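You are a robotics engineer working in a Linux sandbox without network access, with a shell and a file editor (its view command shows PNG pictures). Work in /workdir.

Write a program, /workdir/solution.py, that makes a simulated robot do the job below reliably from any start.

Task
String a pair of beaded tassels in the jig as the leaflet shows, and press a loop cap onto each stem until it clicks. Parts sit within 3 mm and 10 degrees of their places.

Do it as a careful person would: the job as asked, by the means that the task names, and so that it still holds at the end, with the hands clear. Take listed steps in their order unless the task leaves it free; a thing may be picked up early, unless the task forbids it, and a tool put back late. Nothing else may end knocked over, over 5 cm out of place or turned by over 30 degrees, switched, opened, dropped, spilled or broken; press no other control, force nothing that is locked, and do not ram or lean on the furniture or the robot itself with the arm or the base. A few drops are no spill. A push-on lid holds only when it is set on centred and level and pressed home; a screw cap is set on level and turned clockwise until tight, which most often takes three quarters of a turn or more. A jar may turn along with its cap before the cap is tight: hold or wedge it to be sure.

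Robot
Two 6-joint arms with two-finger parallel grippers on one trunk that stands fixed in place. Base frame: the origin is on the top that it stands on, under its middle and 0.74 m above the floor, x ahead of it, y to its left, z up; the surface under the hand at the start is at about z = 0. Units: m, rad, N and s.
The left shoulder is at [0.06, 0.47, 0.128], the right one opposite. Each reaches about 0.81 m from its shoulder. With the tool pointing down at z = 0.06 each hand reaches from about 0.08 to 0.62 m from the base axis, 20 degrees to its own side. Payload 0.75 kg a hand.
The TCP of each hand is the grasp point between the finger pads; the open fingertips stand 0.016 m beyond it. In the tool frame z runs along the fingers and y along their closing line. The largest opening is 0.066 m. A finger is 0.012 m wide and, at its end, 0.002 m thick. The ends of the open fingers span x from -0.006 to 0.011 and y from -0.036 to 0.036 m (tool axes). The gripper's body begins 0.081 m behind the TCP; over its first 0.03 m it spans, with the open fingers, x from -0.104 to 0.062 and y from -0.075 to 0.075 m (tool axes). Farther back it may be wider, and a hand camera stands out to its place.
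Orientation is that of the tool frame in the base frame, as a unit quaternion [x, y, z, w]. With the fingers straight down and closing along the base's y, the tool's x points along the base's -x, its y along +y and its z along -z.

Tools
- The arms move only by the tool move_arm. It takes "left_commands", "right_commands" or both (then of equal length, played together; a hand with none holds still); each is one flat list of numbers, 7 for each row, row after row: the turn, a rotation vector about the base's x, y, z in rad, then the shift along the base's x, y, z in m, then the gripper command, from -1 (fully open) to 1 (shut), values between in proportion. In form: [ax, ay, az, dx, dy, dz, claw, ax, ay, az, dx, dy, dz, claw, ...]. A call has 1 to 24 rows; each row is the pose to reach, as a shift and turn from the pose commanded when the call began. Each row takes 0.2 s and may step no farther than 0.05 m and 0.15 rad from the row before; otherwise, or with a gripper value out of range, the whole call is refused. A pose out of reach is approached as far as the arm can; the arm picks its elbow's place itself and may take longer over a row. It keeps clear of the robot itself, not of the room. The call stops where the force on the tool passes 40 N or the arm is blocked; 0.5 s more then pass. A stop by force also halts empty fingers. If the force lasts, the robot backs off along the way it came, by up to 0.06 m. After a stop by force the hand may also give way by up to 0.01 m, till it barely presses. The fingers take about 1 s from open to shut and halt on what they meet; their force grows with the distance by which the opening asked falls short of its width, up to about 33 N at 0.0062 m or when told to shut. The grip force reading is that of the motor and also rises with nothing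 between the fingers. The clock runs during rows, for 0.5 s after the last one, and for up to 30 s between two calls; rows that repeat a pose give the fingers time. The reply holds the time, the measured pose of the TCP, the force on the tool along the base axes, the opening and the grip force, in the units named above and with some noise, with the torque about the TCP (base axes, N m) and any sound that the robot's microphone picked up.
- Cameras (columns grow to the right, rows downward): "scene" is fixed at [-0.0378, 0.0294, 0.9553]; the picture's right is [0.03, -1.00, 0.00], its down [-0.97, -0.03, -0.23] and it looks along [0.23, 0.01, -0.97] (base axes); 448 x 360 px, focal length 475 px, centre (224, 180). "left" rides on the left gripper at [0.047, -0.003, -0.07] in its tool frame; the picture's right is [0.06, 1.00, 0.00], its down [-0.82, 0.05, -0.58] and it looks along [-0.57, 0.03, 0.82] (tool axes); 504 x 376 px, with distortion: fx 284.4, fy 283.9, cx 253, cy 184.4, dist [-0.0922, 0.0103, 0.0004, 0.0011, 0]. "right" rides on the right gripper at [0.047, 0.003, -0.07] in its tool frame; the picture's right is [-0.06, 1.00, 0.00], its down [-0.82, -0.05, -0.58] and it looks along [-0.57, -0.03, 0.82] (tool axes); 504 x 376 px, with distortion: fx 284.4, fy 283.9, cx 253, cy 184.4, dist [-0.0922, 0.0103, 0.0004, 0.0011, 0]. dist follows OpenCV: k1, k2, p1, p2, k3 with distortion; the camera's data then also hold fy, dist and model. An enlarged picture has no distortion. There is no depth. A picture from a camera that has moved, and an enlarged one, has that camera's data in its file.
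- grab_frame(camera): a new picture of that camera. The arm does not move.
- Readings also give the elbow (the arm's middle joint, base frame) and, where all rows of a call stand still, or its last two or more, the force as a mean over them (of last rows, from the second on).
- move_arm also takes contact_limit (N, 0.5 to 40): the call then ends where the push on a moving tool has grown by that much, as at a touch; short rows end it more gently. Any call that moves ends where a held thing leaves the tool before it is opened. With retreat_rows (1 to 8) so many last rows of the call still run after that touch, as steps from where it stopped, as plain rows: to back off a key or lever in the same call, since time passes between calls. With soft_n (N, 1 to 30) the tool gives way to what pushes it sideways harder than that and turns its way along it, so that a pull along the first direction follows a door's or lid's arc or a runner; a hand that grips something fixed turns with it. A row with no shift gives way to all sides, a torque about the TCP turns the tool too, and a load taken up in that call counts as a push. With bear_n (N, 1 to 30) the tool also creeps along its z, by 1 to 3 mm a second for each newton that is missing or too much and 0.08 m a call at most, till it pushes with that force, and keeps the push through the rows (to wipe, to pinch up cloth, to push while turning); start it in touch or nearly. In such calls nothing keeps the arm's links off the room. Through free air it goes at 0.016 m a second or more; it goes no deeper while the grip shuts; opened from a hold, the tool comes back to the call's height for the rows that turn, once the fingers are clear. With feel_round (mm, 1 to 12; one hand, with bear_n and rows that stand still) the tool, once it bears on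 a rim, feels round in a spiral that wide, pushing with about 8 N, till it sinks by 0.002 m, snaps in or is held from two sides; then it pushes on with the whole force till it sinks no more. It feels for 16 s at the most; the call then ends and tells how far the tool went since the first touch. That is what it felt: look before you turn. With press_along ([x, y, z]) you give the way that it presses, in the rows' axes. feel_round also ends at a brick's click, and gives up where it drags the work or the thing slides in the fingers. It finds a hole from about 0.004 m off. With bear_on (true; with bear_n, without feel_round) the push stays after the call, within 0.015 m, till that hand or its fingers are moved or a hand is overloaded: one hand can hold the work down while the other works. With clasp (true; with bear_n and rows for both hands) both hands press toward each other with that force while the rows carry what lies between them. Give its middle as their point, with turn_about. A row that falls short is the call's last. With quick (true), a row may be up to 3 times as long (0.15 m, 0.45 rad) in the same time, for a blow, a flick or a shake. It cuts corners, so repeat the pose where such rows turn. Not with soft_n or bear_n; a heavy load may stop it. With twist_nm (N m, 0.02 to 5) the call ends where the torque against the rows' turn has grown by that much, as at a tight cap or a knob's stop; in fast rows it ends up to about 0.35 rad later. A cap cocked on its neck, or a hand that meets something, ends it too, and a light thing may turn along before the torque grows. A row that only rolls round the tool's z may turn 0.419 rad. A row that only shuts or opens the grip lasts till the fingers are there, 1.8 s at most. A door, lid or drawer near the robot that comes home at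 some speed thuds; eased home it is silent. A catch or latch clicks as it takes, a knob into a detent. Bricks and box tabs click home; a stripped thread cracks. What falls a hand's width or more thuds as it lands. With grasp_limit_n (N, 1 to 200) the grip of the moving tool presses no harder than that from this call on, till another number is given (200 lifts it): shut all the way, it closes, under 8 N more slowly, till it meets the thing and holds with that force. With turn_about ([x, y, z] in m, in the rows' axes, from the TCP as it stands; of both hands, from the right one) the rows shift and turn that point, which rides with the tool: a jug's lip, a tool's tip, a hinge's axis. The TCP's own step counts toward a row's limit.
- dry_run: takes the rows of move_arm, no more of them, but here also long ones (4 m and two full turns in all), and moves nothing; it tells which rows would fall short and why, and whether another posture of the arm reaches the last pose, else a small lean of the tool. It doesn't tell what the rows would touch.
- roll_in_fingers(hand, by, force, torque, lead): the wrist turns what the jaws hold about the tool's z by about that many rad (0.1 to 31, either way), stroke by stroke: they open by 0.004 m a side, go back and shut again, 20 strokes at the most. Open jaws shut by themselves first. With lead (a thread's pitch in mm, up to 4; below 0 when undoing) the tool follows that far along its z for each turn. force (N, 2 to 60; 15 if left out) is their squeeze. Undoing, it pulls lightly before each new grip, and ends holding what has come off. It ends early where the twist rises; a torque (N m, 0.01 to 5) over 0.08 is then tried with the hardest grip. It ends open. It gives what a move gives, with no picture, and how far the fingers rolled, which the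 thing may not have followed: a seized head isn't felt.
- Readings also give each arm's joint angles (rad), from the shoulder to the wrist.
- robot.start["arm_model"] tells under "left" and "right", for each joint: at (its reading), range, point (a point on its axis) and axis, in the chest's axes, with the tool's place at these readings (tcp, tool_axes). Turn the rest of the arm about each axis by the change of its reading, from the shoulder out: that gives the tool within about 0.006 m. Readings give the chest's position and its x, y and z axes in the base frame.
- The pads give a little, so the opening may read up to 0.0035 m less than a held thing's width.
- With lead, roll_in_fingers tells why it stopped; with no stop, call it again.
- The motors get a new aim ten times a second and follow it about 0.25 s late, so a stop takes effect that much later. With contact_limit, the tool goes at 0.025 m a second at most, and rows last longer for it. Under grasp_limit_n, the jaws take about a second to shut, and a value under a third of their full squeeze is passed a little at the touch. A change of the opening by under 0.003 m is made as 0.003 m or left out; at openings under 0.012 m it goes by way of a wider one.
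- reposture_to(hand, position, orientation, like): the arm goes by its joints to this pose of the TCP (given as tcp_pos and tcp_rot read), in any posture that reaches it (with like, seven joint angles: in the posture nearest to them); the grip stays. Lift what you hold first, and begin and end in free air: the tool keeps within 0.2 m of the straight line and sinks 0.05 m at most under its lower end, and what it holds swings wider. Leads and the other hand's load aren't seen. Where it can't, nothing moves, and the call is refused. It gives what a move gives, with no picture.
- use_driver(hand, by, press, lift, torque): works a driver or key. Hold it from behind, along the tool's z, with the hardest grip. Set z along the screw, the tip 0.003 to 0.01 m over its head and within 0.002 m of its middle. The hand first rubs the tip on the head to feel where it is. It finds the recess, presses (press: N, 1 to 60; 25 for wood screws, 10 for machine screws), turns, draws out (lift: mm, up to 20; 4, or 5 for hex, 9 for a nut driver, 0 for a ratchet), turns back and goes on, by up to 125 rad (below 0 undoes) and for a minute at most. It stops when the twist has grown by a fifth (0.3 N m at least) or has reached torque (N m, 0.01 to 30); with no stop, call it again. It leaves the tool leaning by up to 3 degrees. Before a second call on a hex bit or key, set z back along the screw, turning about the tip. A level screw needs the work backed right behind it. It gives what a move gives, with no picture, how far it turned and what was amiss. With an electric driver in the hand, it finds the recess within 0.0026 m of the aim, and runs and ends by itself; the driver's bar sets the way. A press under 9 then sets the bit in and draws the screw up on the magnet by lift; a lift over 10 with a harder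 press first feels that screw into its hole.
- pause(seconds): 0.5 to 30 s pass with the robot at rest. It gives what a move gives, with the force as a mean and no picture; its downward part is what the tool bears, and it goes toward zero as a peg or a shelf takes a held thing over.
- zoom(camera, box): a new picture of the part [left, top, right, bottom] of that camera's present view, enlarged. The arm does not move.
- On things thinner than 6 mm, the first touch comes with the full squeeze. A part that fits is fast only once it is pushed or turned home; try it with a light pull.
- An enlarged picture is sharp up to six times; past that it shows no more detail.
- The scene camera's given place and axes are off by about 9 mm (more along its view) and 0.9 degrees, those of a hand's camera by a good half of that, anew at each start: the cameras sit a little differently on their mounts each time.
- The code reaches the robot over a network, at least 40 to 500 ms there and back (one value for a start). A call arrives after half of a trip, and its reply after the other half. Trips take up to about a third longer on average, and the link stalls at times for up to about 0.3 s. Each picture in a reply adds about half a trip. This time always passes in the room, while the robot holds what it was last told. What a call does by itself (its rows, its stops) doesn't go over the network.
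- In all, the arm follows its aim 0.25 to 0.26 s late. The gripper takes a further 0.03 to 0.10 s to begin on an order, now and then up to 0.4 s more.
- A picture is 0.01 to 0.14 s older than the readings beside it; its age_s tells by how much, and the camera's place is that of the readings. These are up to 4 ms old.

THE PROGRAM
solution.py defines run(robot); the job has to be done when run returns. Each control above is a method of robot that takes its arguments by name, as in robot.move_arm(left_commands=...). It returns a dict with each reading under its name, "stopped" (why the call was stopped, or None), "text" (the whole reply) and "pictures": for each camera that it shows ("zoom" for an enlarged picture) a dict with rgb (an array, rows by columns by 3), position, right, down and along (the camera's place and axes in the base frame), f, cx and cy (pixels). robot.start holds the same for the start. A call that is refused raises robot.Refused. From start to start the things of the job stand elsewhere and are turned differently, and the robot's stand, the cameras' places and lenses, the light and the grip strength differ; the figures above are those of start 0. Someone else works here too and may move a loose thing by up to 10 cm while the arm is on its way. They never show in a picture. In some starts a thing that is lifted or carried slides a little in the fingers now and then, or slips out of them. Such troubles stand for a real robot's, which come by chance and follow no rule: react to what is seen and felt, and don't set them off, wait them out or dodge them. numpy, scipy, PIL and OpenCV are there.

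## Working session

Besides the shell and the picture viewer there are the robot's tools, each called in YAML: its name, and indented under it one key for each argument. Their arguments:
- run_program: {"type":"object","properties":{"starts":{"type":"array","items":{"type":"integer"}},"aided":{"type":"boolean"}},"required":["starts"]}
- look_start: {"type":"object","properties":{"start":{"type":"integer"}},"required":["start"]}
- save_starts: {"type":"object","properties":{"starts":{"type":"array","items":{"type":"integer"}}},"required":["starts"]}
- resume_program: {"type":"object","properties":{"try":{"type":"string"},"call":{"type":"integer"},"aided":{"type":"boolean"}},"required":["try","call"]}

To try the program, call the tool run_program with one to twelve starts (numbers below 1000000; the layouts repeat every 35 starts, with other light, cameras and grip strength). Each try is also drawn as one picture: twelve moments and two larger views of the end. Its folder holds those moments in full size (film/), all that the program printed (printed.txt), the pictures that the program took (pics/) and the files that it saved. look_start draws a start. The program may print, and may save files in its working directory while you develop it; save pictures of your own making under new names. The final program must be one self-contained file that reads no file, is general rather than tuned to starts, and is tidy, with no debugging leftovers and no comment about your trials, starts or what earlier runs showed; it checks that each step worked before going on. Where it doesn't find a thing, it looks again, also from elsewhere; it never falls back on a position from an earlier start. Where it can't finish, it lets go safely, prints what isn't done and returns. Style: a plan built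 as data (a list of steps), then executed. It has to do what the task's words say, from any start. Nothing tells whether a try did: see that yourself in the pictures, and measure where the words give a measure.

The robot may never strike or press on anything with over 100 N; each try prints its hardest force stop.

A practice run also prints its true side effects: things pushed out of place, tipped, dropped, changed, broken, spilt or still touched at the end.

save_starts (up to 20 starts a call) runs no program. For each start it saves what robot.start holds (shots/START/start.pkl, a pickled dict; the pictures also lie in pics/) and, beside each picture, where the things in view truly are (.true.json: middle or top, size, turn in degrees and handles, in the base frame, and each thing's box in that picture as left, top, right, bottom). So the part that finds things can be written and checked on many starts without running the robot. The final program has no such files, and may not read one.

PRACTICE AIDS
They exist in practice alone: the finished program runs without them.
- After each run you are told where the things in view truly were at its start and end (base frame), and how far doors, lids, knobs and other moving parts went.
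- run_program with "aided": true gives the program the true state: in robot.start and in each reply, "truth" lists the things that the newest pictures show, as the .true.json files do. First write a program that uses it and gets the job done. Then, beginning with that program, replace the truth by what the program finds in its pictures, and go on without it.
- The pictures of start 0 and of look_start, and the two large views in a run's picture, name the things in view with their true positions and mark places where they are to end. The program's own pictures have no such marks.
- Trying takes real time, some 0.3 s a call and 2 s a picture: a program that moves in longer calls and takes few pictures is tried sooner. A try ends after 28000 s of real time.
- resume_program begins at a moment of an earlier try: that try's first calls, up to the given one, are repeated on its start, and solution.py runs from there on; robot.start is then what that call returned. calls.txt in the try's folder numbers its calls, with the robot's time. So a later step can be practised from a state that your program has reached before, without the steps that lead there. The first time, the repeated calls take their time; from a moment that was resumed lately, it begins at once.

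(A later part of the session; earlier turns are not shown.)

run_program:
  starts: [210,211,212,213,214,215,216,217,218,219,220,221]

```text
start 210: the program ran to its end; ended at 1033 s after 633 calls; force stops 0; side effects: none; picture: runs/037_start210/film.png
truly, at the start (base frame, m): tassel jig middle [0.235, -0.016, 0.021], turned -4.0 degrees; pink tassel middle [0.309, 0.311, 0.09], turned 90.0 degrees; brass bell cap middle [0.163, 0.329, 0.013], turned 24.0 degrees; stone spacer middle [0.209, 0.268, 0.013], turned -146.0 degrees; green drum bead middle [0.17, 0.157, 0.011], turned 159.0 degrees; stone spacer middle [0.343, 0.215, 0.008], turned -29.0 degrees; pearl bead middle [0.253, 0.255, 0.015], turned 90.0 degrees; pink tassel middle [0.309, -0.231, 0.09], turned 90.0 degrees; brass bell cap middle [0.253, -0.231, 0.016], turned 90.0 degrees; pink silk ball middle [0.231, -0.189, 0.02], turned 3.0 degrees; stone spacer middle [0.175, -0.163, 0.013], turned -82.0 degrees; green drum bead middle [0.313, -0.151, 0.019], turned 27.0 degrees; stone spacer middle [0.161, -0.247, 0.005], turned 127.0 degrees; pearl bead middle [0.197, -0.231, 0.015], turned 90.0 degrees; brass loop cap middle [0.131, 0.203, 0.007], turned 16.0 degrees; brass loop cap middle [0.238, -0.077, 0.006], turned 44.0 degrees
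truly, at the end (base frame, m): tassel jig middle [0.235, -0.016, 0.021], turned -4.0 degrees; pink tassel middle [0.185, -0.013, 0.096], turned 71.0 degrees; brass bell cap middle [0.186, -0.013, 0.084], turned 89.0 degrees; pink silk ball middle [0.186, -0.013, 0.103], turned 102.0 degrees; stone spacer middle [0.186, -0.012, 0.119], turned -178.0 degrees; green drum bead middle [0.185, -0.012, 0.135], turned 152.0 degrees; stone spacer middle [0.186, -0.013, 0.15], turned -86.0 degrees; pearl bead middle [0.185, -0.012, 0.162], turned 56.0 degrees; pink tassel middle [0.285, -0.02, 0.096], turned 89.0 degrees; brass bell cap middle [0.284, -0.02, 0.084], turned 59.0 degrees; pink silk ball middle [0.285, -0.02, 0.103], turned 38.0 degrees; stone spacer middle [0.285, -0.02, 0.119], turned -95.0 degrees; green drum bead middle [0.285, -0.02, 0.135], turned 72.0 degrees; stone spacer middle [0.285, -0.02, 0.15], turned 85.0 degrees; pearl bead middle [0.285, -0.019, 0.162], turned 121.0 degrees; brass loop cap middle [0.131, 0.203, 0.007], turned 16.0 degrees
Trouble on the left stem: no loop cap could be found and taken.
Trouble on the left stem: no loop cap could be found and taken.
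Trouble on the left stem: no loop cap could be found and taken.
Trouble on the left stem: no loop cap could be found and taken.
Trouble on the left stem: no loop cap could be found and taken.
Trouble on the left stem: no loop cap could be found and taken.
Trouble on the left stem: no loop cap could be found and taken.
Not done on the left stem: set the loop cap on.
Not done on the left stem: turn the loop and press the cap home.

start 211: the program ran to its end; ended at 1134 s after 642 calls; force stops 0; side effects: none; picture: runs/037_start211/film.png
truly, at the start (base frame, m): tassel jig middle [0.235, 0.021, 0.021], turned 56.0 degrees; pink tassel middle [0.309, 0.311, 0.09], turned 90.0 degrees; brass bell cap middle [0.253, 0.311, 0.016], turned 90.0 degrees; pink silk ball middle [0.325, 0.267, 0.02], turned 60.0 degrees; stone spacer middle [0.118, 0.296, 0.005], turned 100.0 degrees; green drum bead middle [0.272, 0.147, 0.011], turned 76.0 degrees; stone spacer middle [0.343, 0.173, 0.008], turned -79.0 degrees; pearl bead middle [0.07, 0.269, 0.007], turned 0.0 degrees; pink tassel middle [0.309, -0.231, 0.09], turned 90.0 degrees; brass bell cap middle [0.229, -0.266, 0.013], turned -156.0 degrees; pink silk ball middle [0.197, -0.175, 0.02], turned 90.0 degrees; stone spacer middle [0.197, -0.119, 0.013], turned 90.0 degrees; green drum bead middle [0.353, -0.102, 0.01], turned 89.0 degrees; stone spacer middle [0.179, -0.245, 0.013], turned 117.0 degrees; pearl bead middle [0.146, -0.129, 0.008], turned 13.0 degrees; brass loop cap middle [0.214, 0.178, 0.015], turned 69.0 degrees
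truly, at the end (base frame, m): tassel jig middle [0.235, 0.021, 0.021], turned 56.0 degrees; pink tassel middle [0.263, 0.062, 0.096], turned 64.0 degrees; brass bell cap middle [0.263, 0.062, 0.084], turned 75.0 degrees; pink silk ball middle [0.262, 0.063, 0.103], turned 28.0 degrees; stone spacer middle [0.263, 0.062, 0.15], turned 104.0 degrees; green drum bead middle [0.263, 0.063, 0.135], turned 78.0 degrees; stone spacer middle [0.263, 0.063, 0.119], turned -124.0 degrees; pearl bead middle [0.263, 0.063, 0.162], turned 30.0 degrees; pink tassel middle [0.207, -0.02, 0.096], turned 146.0 degrees; brass bell cap middle [0.207, -0.02, 0.084], turned -108.0 degrees; pink silk ball middle [0.207, -0.02, 0.103], turned 111.0 degrees; stone spacer middle [0.206, -0.02, 0.15], turned 105.0 degrees; green drum bead middle [0.206, -0.02, 0.135], turned 79.0 degrees; stone spacer middle [0.207, -0.02, 0.119], turned 103.0 degrees; pearl bead middle [0.207, -0.021, 0.162], turned 50.0 degrees; brass loop cap middle [0.263, 0.062, 0.182], turned -124.0 degrees
Both tassels are strung and both caps have clicked.

start 212: the program ran to its end; ended at 971 s after 546 calls; force stops 0; side effects: none; picture: runs/037_start212/film.png
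truly, at the start (base frame, m): tassel jig middle [0.247, -0.012, 0.021], turned -180.0 degrees; pink tassel middle [0.359, 0.261, 0.09], turned 90.0 degrees; brass bell cap middle [0.303, 0.261, 0.016], turned 90.0 degrees; pink silk ball middle [0.359, 0.205, 0.02], turned 90.0 degrees; stone spacer middle [0.18, 0.253, 0.005], turned 1.0 degrees; green drum bead middle [0.231, 0.097, 0.01], turned -1.0 degrees; stone spacer middle [0.361, 0.164, 0.013], turned -74.0 degrees; pearl bead middle [0.25, 0.246, 0.015], turned -4.0 degrees; pink tassel middle [0.359, -0.281, 0.09], turned 90.0 degrees; brass bell cap middle [0.303, -0.281, 0.016], turned 90.0 degrees; pink silk ball middle [0.343, -0.212, 0.02], turned 172.0 degrees; stone spacer middle [0.242, -0.127, 0.005], turned 135.0 degrees; green drum bead middle [0.232, -0.305, 0.019], turned 10.0 degrees; stone spacer middle [0.213, -0.185, 0.008], turned 8.0 degrees; pearl bead middle [0.308, -0.316, 0.007], turned -17.0 degrees; brass loop cap middle [0.234, 0.176, 0.015], turned 42.0 degrees
truly, at the end (base frame, m): tassel jig middle [0.247, -0.012, 0.021], turned -180.0 degrees; pink tassel middle [0.198, -0.013, 0.096], turned 22.0 degrees; brass bell cap middle [0.198, -0.012, 0.084], turned -28.0 degrees; pink silk ball middle [0.198, -0.013, 0.103], turned -3.0 degrees; stone spacer middle [0.197, -0.013, 0.15], turned -55.0 degrees; green drum bead middle [0.198, -0.013, 0.135], turned 34.0 degrees; stone spacer middle [0.198, -0.013, 0.119], turned 174.0 degrees; pearl bead middle [0.197, -0.012, 0.162], turned -148.0 degrees; pink tassel middle [0.297, -0.012, 0.096], turned 101.0 degrees; brass bell cap middle [0.297, -0.012, 0.084], turned 29.0 degrees; pink silk ball middle [0.296, -0.011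, 0.103], turned -152.0 degrees; stone spacer middle [0.296, -0.011, 0.15], turned 135.0 degrees; green drum bead middle [0.296, -0.012, 0.135], turned 128.0 degrees; stone spacer middle [0.296, -0.012, 0.119], turned -69.0 degrees; pearl bead middle [0.297, -0.012, 0.162], turned -4.0 degrees; brass loop cap middle [0.197, -0.012, 0.183], turned 1.0 degrees
Both tassels are strung and both caps have clicked.

start 213: the program ran to its end; ended at 854 s after 536 calls; force stops 0; side effects: none; picture: runs/037_start213/film.png
truly, at the start (base frame, m): tassel jig middle [0.23, -0.002, 0.021], turned 164.0 degrees; pink tassel middle [0.309, 0.211, 0.09], turned 90.0 degrees; brass bell cap middle [0.276, 0.161, 0.016], turned -79.0 degrees; pink silk ball middle [0.333, 0.171, 0.02], turned -174.0 degrees; stone spacer middle [0.233, 0.186, 0.013], turned 120.0 degrees; green drum bead middle [0.175, 0.143, 0.019], turned 129.0 degrees; stone spacer middle [0.346, 0.229, 0.005], turned -82.0 degrees; pearl bead middle [0.085, 0.159, 0.007], turned -75.0 degrees; pink tassel middle [0.309, -0.331, 0.09], turned 90.0 degrees; brass bell cap middle [0.163, -0.211, 0.013], turned -132.0 degrees; pink silk ball middle [0.179, -0.313, 0.02], turned -50.0 degrees; stone spacer middle [0.24, -0.262, 0.013], turned -98.0 degrees; green drum bead middle [0.309, -0.275, 0.019], turned 90.0 degrees; stone spacer middle [0.341, -0.226, 0.009], turned 146.0 degrees; pearl bead middle [0.357, -0.189, 0.008], turned 122.0 degrees; brass loop cap middle [0.234, 0.147, 0.015], turned 96.0 degrees
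truly, at the end (base frame, m): tassel jig middle [0.23, -0.002, 0.021], turned 164.0 degrees; pink tassel middle [0.181, 0.011, 0.096], turned 78.0 degrees; brass bell cap middle [0.181, 0.011, 0.084], turned -92.0 degrees; pink silk ball middle [0.182, 0.011, 0.103], turned 172.0 degrees; stone spacer middle [0.181, 0.011, 0.119], turned 115.0 degrees; green drum bead middle [0.181, 0.012, 0.135], turned 73.0 degrees; stone spacer middle [0.181, 0.012, 0.15], turned -105.0 degrees; pearl bead middle [0.182, 0.012, 0.162], turned -62.0 degrees; pink tassel middle [0.278, -0.016, 0.096], turned -174.0 degrees; brass bell cap middle [0.278, -0.016, 0.084], turned -163.0 degrees; pink silk ball middle [0.278, -0.016, 0.103], turned 36.0 degrees; stone spacer middle [0.278, -0.017, 0.119], turned -54.0 degrees; green drum bead middle [0.278, -0.017, 0.135], turned 174.0 degrees; stone spacer middle [0.278, -0.017, 0.15], turned -131.0 degrees; pearl bead middle [0.278, -0.016, 0.162], turned 105.0 degrees; brass loop cap middle [0.181, 0.011, 0.182], turned 164.0 degrees
Both tassels are strung and both caps have clicked.

start 214: the program ran to its end; ended at 855 s after 584 calls; force stops 0; side effects: none; picture: runs/037_start214/film.png
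truly, at the start (base frame, m): tassel jig middle [0.248, 0.149, 0.021], turned 166.0 degrees; pink tassel middle [0.309, 0.361, 0.09], turned 90.0 degrees; brass bell cap middle [0.253, 0.361, 0.016], turned 90.0 degrees; pink silk ball middle [0.312, 0.293, 0.02], turned 76.0 degrees; stone spacer middle [0.197, 0.305, 0.013], turned 90.0 degrees; green drum bead middle [0.271, 0.323, 0.019], turned -74.0 degrees; stone spacer middle [0.332, 0.232, 0.013], turned -22.0 degrees; pearl bead middle [0.041, 0.308, 0.007], turned -52.0 degrees; pink tassel middle [0.309, -0.181, 0.09], turned 90.0 degrees; brass bell cap middle [0.253, -0.181, 0.016], turned 90.0 degrees; pink silk ball middle [0.197, -0.125, 0.02], turned 90.0 degrees; stone spacer middle [0.197, -0.069, 0.013], turned 90.0 degrees; green drum bead middle [0.38, -0.044, 0.011], turned -154.0 degrees; stone spacer middle [0.333, -0.138, 0.013], turned -162.0 degrees; pearl bead middle [0.335, -0.102, 0.015], turned 100.0 degrees; brass loop cap middle [0.178, 0.235, 0.015], turned -61.0 degrees
truly, at the end (base frame, m): tassel jig middle [0.248, 0.149, 0.021], turned 166.0 degrees; pink tassel middle [0.2, 0.16, 0.096], turned 46.0 degrees; brass bell cap middle [0.2, 0.161, 0.084], turned 59.0 degrees; pink silk ball middle [0.2, 0.161, 0.103], turned 43.0 degrees; stone spacer middle [0.2, 0.161, 0.119], turned 79.0 degrees; green drum bead middle [0.2, 0.16, 0.135], turned -97.0 degrees; stone spacer middle [0.2, 0.16, 0.15], turned -36.0 degrees; pearl bead middle [0.2, 0.16, 0.162], turned -17.0 degrees; pink tassel middle [0.296, 0.137, 0.096], turned 125.0 degrees; brass bell cap middle [0.297, 0.137, 0.084], turned -2.0 degrees; pink silk ball middle [0.296, 0.137, 0.103], turned -18.0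 degrees; stone spacer middle [0.296, 0.137, 0.15], turned 121.0 degrees; green drum bead middle [0.296, 0.138, 0.135], turned -167.0 degrees; stone spacer middle [0.296, 0.138, 0.119], turned 105.0 degrees; pearl bead middle [0.296, 0.137, 0.162], turned 10.0 degrees; brass loop cap middle [0.199, 0.16, 0.183], turned 166.0 degrees
Both tassels are strung and both caps have clicked.

start 215: the program ran to its end; ended at 960 s after 560 calls; force stops 0; side effects: none; picture: runs/037_start215/film.png
truly, at the start (base frame, m): tassel jig middle [0.21, -0.02, 0.021], turned 176.0 degrees; pink tassel middle [0.309, 0.261, 0.09], turned 90.0 degrees; brass bell cap middle [0.253, 0.261, 0.016], turned 90.0 degrees; pink silk ball middle [0.309, 0.205, 0.02], turned 90.0 degrees; stone spacer middle [0.131, 0.205, 0.005], turned 4.0 degrees; green drum bead middle [0.197, 0.261, 0.019], turned 90.0 degrees; stone spacer middle [0.309, 0.149, 0.013], turned 90.0 degrees; pearl bead middle [0.062, 0.227, 0.007], turned 95.0 degrees; pink tassel middle [0.31, -0.284, 0.09], turned 90.0 degrees; brass bell cap middle [0.254, -0.284, 0.016], turned 90.0 degrees; pink silk ball middle [0.213, -0.196, 0.02], turned -80.0 degrees; stone spacer middle [0.178, -0.125, 0.005], turned -130.0 degrees; green drum bead middle [0.327, -0.244, 0.019], turned -175.0 degrees; stone spacer middle [0.309, -0.172, 0.013], turned 90.0 degrees; pearl bead middle [0.191, -0.295, 0.015], turned 145.0 degrees; brass loop cap middle [0.266, 0.113, 0.007], turned -172.0 degrees
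truly, at the end (base frame, m): tassel jig middle [0.21, -0.02, 0.021], turned 176.0 degrees; pink tassel middle [0.159, -0.016, 0.096], turned 27.0 degrees; brass bell cap middle [0.159, -0.016, 0.084], turned 60.0 degrees; pink silk ball middle [0.159, -0.017, 0.103], turned 8.0 degrees; stone spacer middle [0.16, -0.017, 0.15], turned -35.0 degrees; green drum bead middle [0.16, -0.017, 0.135], turned -35.0 degrees; stone spacer middle [0.159, -0.016, 0.119], turned 58.0 degrees; pearl bead middle [0.16, -0.017, 0.162], turned 61.0 degrees; pink tassel middle [0.26, -0.024, 0.096], turned 137.0 degrees; brass bell cap middle [0.26, -0.024, 0.084], turned 103.0 degrees; pink silk ball middle [0.26, -0.024, 0.103], turned -46.0 degrees; stone spacer middle [0.26, -0.024, 0.15], turned -143.0 degrees; green drum bead middle [0.259, -0.024, 0.135], turned -138.0 degrees; stone spacer middle [0.259, -0.024, 0.119], turned 106.0 degrees; pearl bead middle [0.26, -0.024, 0.162], turned 147.0 degrees; brass loop cap middle [0.16, -0.016, 0.183], turned -4.0 degrees
Both tassels are strung and both caps have clicked.

start 216: the program ran to its end; ended at 1201 s after 590 calls; force stops 0; side effects: none; picture: runs/037_start216/film.png
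truly, at the start (base frame, m): tassel jig middle [0.266, 0.025, 0.021], turned -163.0 degrees; pink tassel middle [0.309, 0.311, 0.09], turned 90.0 degrees; brass bell cap middle [0.253, 0.311, 0.016], turned 90.0 degrees; pink silk ball middle [0.309, 0.255, 0.02], turned 90.0 degrees; stone spacer middle [0.123, 0.278, 0.005], turned 158.0 degrees; green drum bead middle [0.192, 0.354, 0.01], turned 178.0 degrees; stone spacer middle [0.333, 0.217, 0.013], turned -16.0 degrees; pearl bead middle [0.248, 0.264, 0.015], turned -150.0 degrees; pink tassel middle [0.309, -0.231, 0.09], turned 90.0 degrees; brass bell cap middle [0.175, -0.244, 0.016], turned -164.0 degrees; pink silk ball middle [0.197, -0.175, 0.02], turned 90.0 degrees; stone spacer middle [0.209, -0.083, 0.009], turned 4.0 degrees; green drum bead middle [0.309, -0.175, 0.019], turned 90.0 degrees; stone spacer middle [0.334, -0.087, 0.009], turned -99.0 degrees; pearl bead middle [0.142, -0.114, 0.007], turned 6.0 degrees; brass loop cap middle [0.21, 0.235, 0.015], turned 103.0 degrees
truly, at the end (base frame, m): tassel jig middle [0.266, 0.025, 0.021], turned -163.0 degrees; pink tassel middle [0.314, 0.04, 0.096], turned 91.0 degrees; brass bell cap middle [0.314, 0.04, 0.084], turned 106.0 degrees; pink silk ball middle [0.315, 0.04, 0.103], turned 65.0 degrees; stone spacer middle [0.314, 0.04, 0.15], turned 172.0 degrees; green drum bead middle [0.314, 0.04, 0.135], turned 94.0 degrees; stone spacer middle [0.314, 0.04, 0.119], turned -35.0 degrees; pearl bead middle [0.315, 0.04, 0.162], turned -166.0 degrees; pink tassel middle [0.219, 0.011, 0.096], turned 119.0 degrees; brass bell cap middle [0.218, 0.011, 0.084], turned -144.0 degrees; pink silk ball middle [0.219, 0.011, 0.103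], turned 48.0 degrees; stone spacer middle [0.219, 0.01, 0.119], turned 175.0 degrees; green drum bead middle [0.219, 0.011, 0.135], turned 133.0 degrees; stone spacer middle [0.219, 0.011, 0.15], turned -84.0 degrees; pearl bead middle [0.219, 0.011, 0.162], turned -9.0 degrees; brass loop cap middle [0.314, 0.04, 0.182], turned 18.0 degrees
Looking again: the jig is not to be seen.
Both tassels are strung and both caps have clicked.

start 217: the program ran to its end; ended at 823 s after 537 calls; force stops 0; side effects: none; picture: runs/037_start217/film.png
truly, at the start (base frame, m): tassel jig middle [0.185, 0.005, 0.021], turned 114.0 degrees; pink tassel middle [0.309, 0.261, 0.09], turned 90.0 degrees; brass bell cap middle [0.301, 0.098, 0.008], turned 53.0 degrees; pink silk ball middle [0.309, 0.205, 0.02], turned 90.0 degrees; stone spacer middle [0.123, 0.21, 0.005], turned -109.0 degrees; green drum bead middle [0.212, 0.274, 0.019], turned -81.0 degrees; stone spacer middle [0.318, 0.155, 0.013], turned 144.0 degrees; pearl bead middle [0.255, 0.224, 0.015], turned 169.0 degrees; pink tassel middle [0.309, -0.281, 0.09], turned 90.0 degrees; brass bell cap middle [0.253, -0.281, 0.016], turned 90.0 degrees; pink silk ball middle [0.197, -0.225, 0.02], turned 90.0 degrees; stone spacer middle [0.213, -0.168, 0.013], turned 177.0 degrees; green drum bead middle [0.33, -0.228, 0.019], turned 46.0 degrees; stone spacer middle [0.331, -0.144, 0.013], turned 103.0 degrees; pearl bead middle [0.197, -0.281, 0.015], turned 90.0 degrees; brass loop cap middle [0.147, 0.135, 0.006], turned 0.0 degrees
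truly, at the end (base frame, m): tassel jig middle [0.185, 0.005, 0.021], turned 114.0 degrees; pink tassel middle [0.164, 0.05, 0.096], turned 3.0 degrees; brass bell cap middle [0.165, 0.049, 0.084], turned -33.0 degrees; pink silk ball middle [0.164, 0.05, 0.103], turned -12.0 degrees; stone spacer middle [0.165, 0.05, 0.15], turned -166.0 degrees; green drum bead middle [0.164, 0.05, 0.135], turned -178.0 degrees; stone spacer middle [0.164, 0.049, 0.119], turned 95.0 degrees; pearl bead middle [0.164, 0.05, 0.162], turned 100.0 degrees; pink tassel middle [0.206, -0.041, 0.096], turned 159.0 degrees; brass bell cap middle [0.206, -0.041, 0.084], turned 114.0 degrees; pink silk ball middle [0.206, -0.041, 0.103], turned 121.0 degrees; stone spacer middle [0.206, -0.041, 0.119], turned -167.0 degrees; green drum bead middle [0.206, -0.041, 0.135], turned 81.0 degrees; stone spacer middle [0.206, -0.041, 0.15], turned 128.0 degrees; pearl bead middle [0.206, -0.041, 0.162], turned 109.0 degrees; brass loop cap middle [0.164, 0.05, 0.183], turned 114.0 degrees
Both tassels are strung and both caps have clicked.

start 218: the program ran to its end; ended at 889 s after 569 calls; force stops 0; side effects: none; picture: runs/037_start218/film.png
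truly, at the start (base frame, m): tassel jig middle [0.215, 0.082, 0.021], turned -169.0 degrees; pink tassel middle [0.309, 0.311, 0.09], turned 90.0 degrees; brass bell cap middle [0.253, 0.311, 0.016], turned 90.0 degrees; pink silk ball middle [0.309, 0.255, 0.02], turned 90.0 degrees; stone spacer middle [0.219, 0.271, 0.013], turned 176.0 degrees; green drum bead middle [0.197, 0.311, 0.019], turned 90.0 degrees; stone spacer middle [0.309, 0.199, 0.013], turned 90.0 degrees; pearl bead middle [0.072, 0.256, 0.007], turned -140.0 degrees; pink tassel middle [0.309, -0.231, 0.09], turned 90.0 degrees; brass bell cap middle [0.253, -0.231, 0.016], turned 90.0 degrees; pink silk ball middle [0.197, -0.175, 0.02], turned 90.0 degrees; stone spacer middle [0.229, -0.083, 0.005], turned -9.0 degrees; green drum bead middle [0.143, -0.065, 0.011], turned 162.0 degrees; stone spacer middle [0.319, -0.175, 0.013], turned -54.0 degrees; pearl bead middle [0.141, -0.244, 0.008], turned -130.0 degrees; brass loop cap middle [0.219, 0.217, 0.015], turned 3.0 degrees
truly, at the end (base frame, m): tassel jig middle [0.215, 0.082, 0.021], turned -169.0 degrees; pink tassel middle [0.264, 0.091, 0.096], turned 139.0 degrees; brass bell cap middle [0.264, 0.091, 0.084], turned 134.0 degrees; pink silk ball middle [0.264, 0.091, 0.103], turned 139.0 degrees; stone spacer middle [0.265, 0.091, 0.119], turned -114.0 degrees; green drum bead middle [0.264, 0.09, 0.135], turned 142.0 degrees; stone spacer middle [0.264, 0.09, 0.15], turned 142.0 degrees; pearl bead middle [0.265, 0.091, 0.162], turned -60.0 degrees; pink tassel middle [0.166, 0.073, 0.096], turned 166.0 degrees; brass bell cap middle [0.166, 0.073, 0.084], turned 16.0 degrees; pink silk ball middle [0.166, 0.073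, 0.103], turned -159.0 degrees; stone spacer middle [0.166, 0.073, 0.15], turned 141.0 degrees; green drum bead middle [0.166, 0.073, 0.135], turned 131.0 degrees; stone spacer middle [0.166, 0.073, 0.119], turned 179.0 degrees; pearl bead middle [0.166, 0.072, 0.162], turned -24.0 degrees; brass loop cap middle [0.265, 0.09, 0.183], turned -169.0 degrees
Both tassels are strung and both caps have clicked.

start 219: the program ran to its end; ended at 1076 s after 651 calls; force stops 0; side effects: none; picture: runs/037_start219/film.png
truly, at the start (base frame, m): tassel jig middle [0.326, 0.074, 0.021], turned -23.0 degrees; pink tassel middle [0.359, 0.361, 0.09], turned 90.0 degrees; brass bell cap middle [0.303, 0.361, 0.016], turned 90.0 degrees; pink silk ball middle [0.424, 0.306, 0.012], turned 118.0 degrees; stone spacer middle [0.125, 0.343, 0.005], turned 121.0 degrees; green drum bead middle [0.249, 0.374, 0.019], turned 162.0 degrees; stone spacer middle [0.359, 0.249, 0.013], turned 90.0 degrees; pink tassel middle [0.359, -0.168, 0.09], turned 95.0 degrees; brass bell cap middle [0.289, -0.19, 0.016], turned 171.0 degrees; pink silk ball middle [0.283, -0.115, 0.02], turned 156.0 degrees; stone spacer middle [0.238, -0.065, 0.013], turned 95.0 degrees; green drum bead middle [0.354, -0.112, 0.019], turned 95.0 degrees; stone spacer middle [0.35, -0.056, 0.013], turned 95.0 degrees; pearl bead middle [0.248, -0.177, 0.015], turned 95.0 degrees; brass loop cap middle [0.354, 0.194, 0.007], turned -44.0 degrees; brass loop cap middle [0.325, -0.132, 0.015], turned -163.0 degrees
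truly, at the end (base frame, m): tassel jig middle [0.326, 0.074, 0.021], turned -23.0 degrees; pink tassel middle [0.28, 0.094, 0.096], turned 59.0 degrees; brass bell cap middle [0.281, 0.094, 0.084], turned 59.0 degrees; pink silk ball middle [0.28, 0.094, 0.103], turned 129.0 degrees; stone spacer middle [0.28, 0.094, 0.15], turned 79.0 degrees; green drum bead middle [0.28, 0.094, 0.135], turned 162.0 degrees; stone spacer middle [0.28, 0.094, 0.119], turned 66.0 degrees; pearl bead middle [0.28, 0.094, 0.162], turned 53.0 degrees; pink tassel middle [0.372, 0.055, 0.096], turned 156.0 degrees; brass bell cap middle [0.372, 0.054, 0.084], turned 12.0 degrees; pink silk ball middle [0.372, 0.054, 0.103], turned 111.0 degrees; stone spacer middle [0.373, 0.054, 0.119], turned 123.0 degrees; green drum bead middle [0.372, 0.054, 0.135], turned 3.0 degrees; stone spacer middle [0.372, 0.054, 0.15], turned 78.0 degrees; pearl bead middle [0.373, 0.055, 0.162], turned 110.0 degrees; brass loop cap middle [0.28, 0.094, 0.182], turned 157.0 degrees
Both tassels are strung and both caps have clicked.

start 220: the program ran to its end; ended at 774 s after 510 calls; force stops 0; side effects: none; picture: runs/037_start220/film.png
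truly, at the start (base frame, m): tassel jig middle [0.275, -0.002, 0.021], turned 175.0 degrees; pink tassel middle [0.309, 0.311, 0.09], turned 90.0 degrees; brass bell cap middle [0.253, 0.311, 0.016], turned 90.0 degrees; pink silk ball middle [0.322, 0.265, 0.02], turned 123.0 degrees; stone spacer middle [0.117, 0.285, 0.005], turned -34.0 degrees; green drum bead middle [0.174, 0.355, 0.01], turned -1.0 degrees; stone spacer middle [0.329, 0.221, 0.013], turned -49.0 degrees; pearl bead middle [0.253, 0.255, 0.015], turned 90.0 degrees; pink tassel middle [0.309, -0.231, 0.09], turned 90.0 degrees; brass bell cap middle [0.238, -0.239, 0.016], turned -69.0 degrees; pink silk ball middle [0.184, -0.164, 0.02], turned -42.0 degrees; stone spacer middle [0.22, -0.104, 0.013], turned -170.0 degrees; green drum bead middle [0.328, -0.191, 0.019], turned -128.0 degrees; stone spacer middle [0.342, -0.114, 0.009], turned -76.0 degrees; pearl bead middle [0.197, -0.231, 0.015], turned 90.0 degrees; brass loop cap middle [0.197, 0.199, 0.02], turned 90.0 degrees
truly, at the end (base frame, m): tassel jig middle [0.275, -0.002, 0.021], turned 175.0 degrees; pink tassel middle [0.226, 0.002, 0.096], turned 76.0 degrees; brass bell cap middle [0.225, 0.002, 0.084], turned 92.0 degrees; pink silk ball middle [0.226, 0.001, 0.103], turned 79.0 degrees; stone spacer middle [0.225, 0.002, 0.15], turned -28.0 degrees; green drum bead middle [0.225, 0.001, 0.135], turned -61.0 degrees; stone spacer middle [0.226, 0.001, 0.119], turned -70.0 degrees; pearl bead middle [0.225, 0.002, 0.162], turned 19.0 degrees; pink tassel middle [0.325, -0.006, 0.096], turned 129.0 degrees; brass bell cap middle [0.324, -0.005, 0.084], turned -47.0 degrees; pink silk ball middle [0.325, -0.006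, 0.103], turned 84.0 degrees; stone spacer middle [0.324, -0.006, 0.119], turned -86.0 degrees; green drum bead middle [0.324, -0.006, 0.135], turned -14.0 degrees; stone spacer middle [0.325, -0.006, 0.15], turned -51.0 degrees; pearl bead middle [0.325, -0.006, 0.162], turned -19.0 degrees; brass loop cap middle [0.226, 0.002, 0.182], turned 176.0 degrees
Both tassels are strung and both caps have clicked.

start 221: the program ran to its end; ended at 1260 s after 721 calls; force stops 0; side effects: none; picture: runs/037_start221/film.png
truly, at the start (base frame, m): tassel jig middle [0.188, -0.025, 0.021], turned 131.0 degrees; pink tassel middle [0.309, 0.261, 0.09], turned 90.0 degrees; brass bell cap middle [0.253, 0.261, 0.016], turned 90.0 degrees; pink silk ball middle [0.309, 0.205, 0.02], turned 90.0 degrees; stone spacer middle [0.165, 0.21, 0.009], turned -166.0 degrees; green drum bead middle [0.214, 0.202, 0.019], turned -131.0 degrees; stone spacer middle [0.309, 0.149, 0.013], turned 90.0 degrees; pearl bead middle [0.253, 0.205, 0.015], turned 90.0 degrees; pink tassel middle [0.309, -0.281, 0.09], turned 90.0 degrees; brass bell cap middle [0.253, -0.281, 0.016], turned 90.0 degrees; pink silk ball middle [0.197, -0.225, 0.02], turned 90.0 degrees; stone spacer middle [0.181, -0.135, 0.008], turned 161.0 degrees; green drum bead middle [0.314, -0.233, 0.02], turned -131.0 degrees; stone spacer middle [0.309, -0.169, 0.013], turned 90.0 degrees; brass loop cap middle [0.194, 0.123, 0.015], turned -3.0 degrees; brass loop cap middle [0.253, -0.225, 0.02], turned 90.0 degrees
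truly, at the end (base frame, m): tassel jig middle [0.188, -0.025, 0.021], turned 131.0 degrees; pink tassel middle [0.155, 0.013, 0.096], turned 158.0 degrees; brass bell cap middle [0.154, 0.014, 0.084], turned 24.0 degrees; pink silk ball middle [0.155, 0.013, 0.103], turned 17.0 degrees; stone spacer middle [0.155, 0.013, 0.15], turned -174.0 degrees; green drum bead middle [0.155, 0.014, 0.135], turned 161.0 degrees; stone spacer middle [0.154, 0.013, 0.119], turned -2.0 degrees; pearl bead middle [0.155, 0.013, 0.162], turned -5.0 degrees; pink tassel middle [0.221, -0.063, 0.096], turned 150.0 degrees; brass bell cap middle [0.22, -0.063, 0.084], turned 149.0 degrees; pink silk ball middle [0.22, -0.063, 0.103], turned 113.0 degrees; stone spacer middle [0.221, -0.064, 0.15], turned -167.0 degrees; green drum bead middle [0.221, -0.064, 0.135], turned -85.0 degrees; pearl bead middle [0.221, -0.064, 0.162], turned 132.0 degrees; brass loop cap middle [0.154, 0.014, 0.183], turned -49.0 degrees; brass loop cap middle [0.221, -0.064, 0.183], turned 130.0 degrees
Trouble on the left stem: the tassel does not go on.
Both tassels are strung and both caps have clicked.
```

```bash
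cd /workdir && ls && ls runs | tail -15 && cat build.sh mk.sh && wc -l src/*.py solution.py
```

```text
__pycache__
an.py
an2.py
an3.py
build.sh
calls.py
dev.py
devlog.py
ed.py
exp1.py
exp2.py
exp3.py
exp4.py
exp5.py
exp7.py
exp8.py
exp9.py
full.py
kin.py
load.py
mk.sh
mk_near.py
mont.py
near.py
old
opt_survey.py
pics
plot_lay.py
rec.py
rep.py
res.py
runs
seg.sh
sfm.py
shots
show.sh
solution.py
src
start0
sv.py
t_bell.py
t_big.py
t_cal.py
t_col.py
t_det.py
t_err.py
t_fing.py
t_fit.py
t_fr.py
t_fr2.py
t_grip.py
t_ht.py
t_k.py
t_mc.py
t_moved.py
t_near.py
t_ov.py
t_plan.py
t_rep.py
t_rod.py
t_scene.py
t_shape.py
t_shots.py
t_st.py
t_tas.py
t_tip.py
t_touch.py
t_x.py
tab.py
tmp
viz.py
vw.py
036_start172
036_start174
036_start179
037_start210
037_start211
037_start212
037_start213
037_start214
037_start215
037_start216
037_start217
037_start218
037_start219
037_start220
037_start221
cd /workdir; cat src/*.py | grep -v '# dev$' > solution.py
python3 -c "import ast;ast.parse(open('/workdir/solution.py').read())" && echo built $(wc -l < solution.py) lines; grep -n "DEV" solution.py
awk 'length>120{print FILENAME": "FNR": "length}' solution.py
cat > /workdir/solution.py <<F
import sys; sys.path.insert(0,'/workdir'); sys.dont_write_bytecode=True
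import rec, $1
def run(robot): $1.main(rec.Rec(robot))
F
    83 src/a_base.py
   168 src/b_kin.py
   130 src/c_cal.py
   191 src/c_fit.py
   111 src/c_things.py
   172 src/c_u_scene.py
   172 src/d_arm.py
    94 src/e_room.py
   248 src/e_stock.py
   186 src/f_grasp.py
   162 src/g_look.py
   237 src/h_skills.py
    82 src/i_cap.py
    95 src/j_job.py
  2112 solution.py
  4243 total
```

```bash
cd /workdir && ls runs/037_start210 && cat runs/037_start210/printed.txt && ls runs/037_start210/pics | wc -l && tail -60 runs/037_start210/calls.txt | cut -c1-200
```

```text
calls.txt
film
film.png
pics
printed.txt
solution.py
Trouble on the left stem: no loop cap could be found and taken.
Trouble on the left stem: no loop cap could be found and taken.
Trouble on the left stem: no loop cap could be found and taken.
Trouble on the left stem: no loop cap could be found and taken.
Trouble on the left stem: no loop cap could be found and taken.
Trouble on the left stem: no loop cap could be found and taken.
Trouble on the left stem: no loop cap could be found and taken.
Not done on the left stem: set the loop cap on.
Not done on the left stem: turn the loop and press the cap home.
468
574 938.0 s grab_frame
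575 938.3 s grab_frame
576 940.2 s move_arm
577 940.4 s grab_frame
578 940.7 s grab_frame
579 942.4 s move_arm
580 942.6 s grab_frame
581 942.8 s grab_frame
582 944.8 s move_arm
583 944.9 s grab_frame
584 945.1 s grab_frame
585 947.5 s move_arm
586 947.7 s grab_frame
587 947.9 s grab_frame
588 949.7 s move_arm
589 949.8 s grab_frame
590 950.1 s grab_frame
591 955.6 s move_arm
592 956.9 s move_arm
593 959.4 s move_arm
594 991.8 s move_arm
595 994.9 s move_arm
596 995.1 s grab_frame
597 995.4 s grab_frame
598 997.9 s move_arm
599 998.1 s grab_frame
600 998.3 s grab_frame
601 1001.1 s move_arm
602 1001.2 s grab_frame
603 1001.5 s grab_frame
604 1004.3 s move_arm
605 1004.4 s grab_frame
606 1004.6 s grab_frame
607 1006.8 s move_arm
608 1007.0 s grab_frame
609 1007.2 s grab_frame
610 1009.3 s move_arm
611 1009.4 s grab_frame
612 1009.6 s grab_frame
613 1012.0 s move_arm
614 1012.2 s grab_frame
615 1012.4 s grab_frame
616 1014.4 s move_arm
617 1014.5 s grab_frame
618 1014.8 s grab_frame
619 1016.5 s move_arm
620 1016.7 s grab_frame
621 1016.9 s grab_frame
622 1018.9 s move_arm
623 1019.0 s grab_frame
624 1019.3 s grab_frame
625 1021.6 s move_arm
626 1021.8 s grab_frame
627 1022.1 s grab_frame
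628 1023.8 s move_arm
629 1024.0 s grab_frame
630 1024.2 s grab_frame
631 1029.8 s move_arm
632 1030.8 s move_arm
633 1033.4 s move_arm
```

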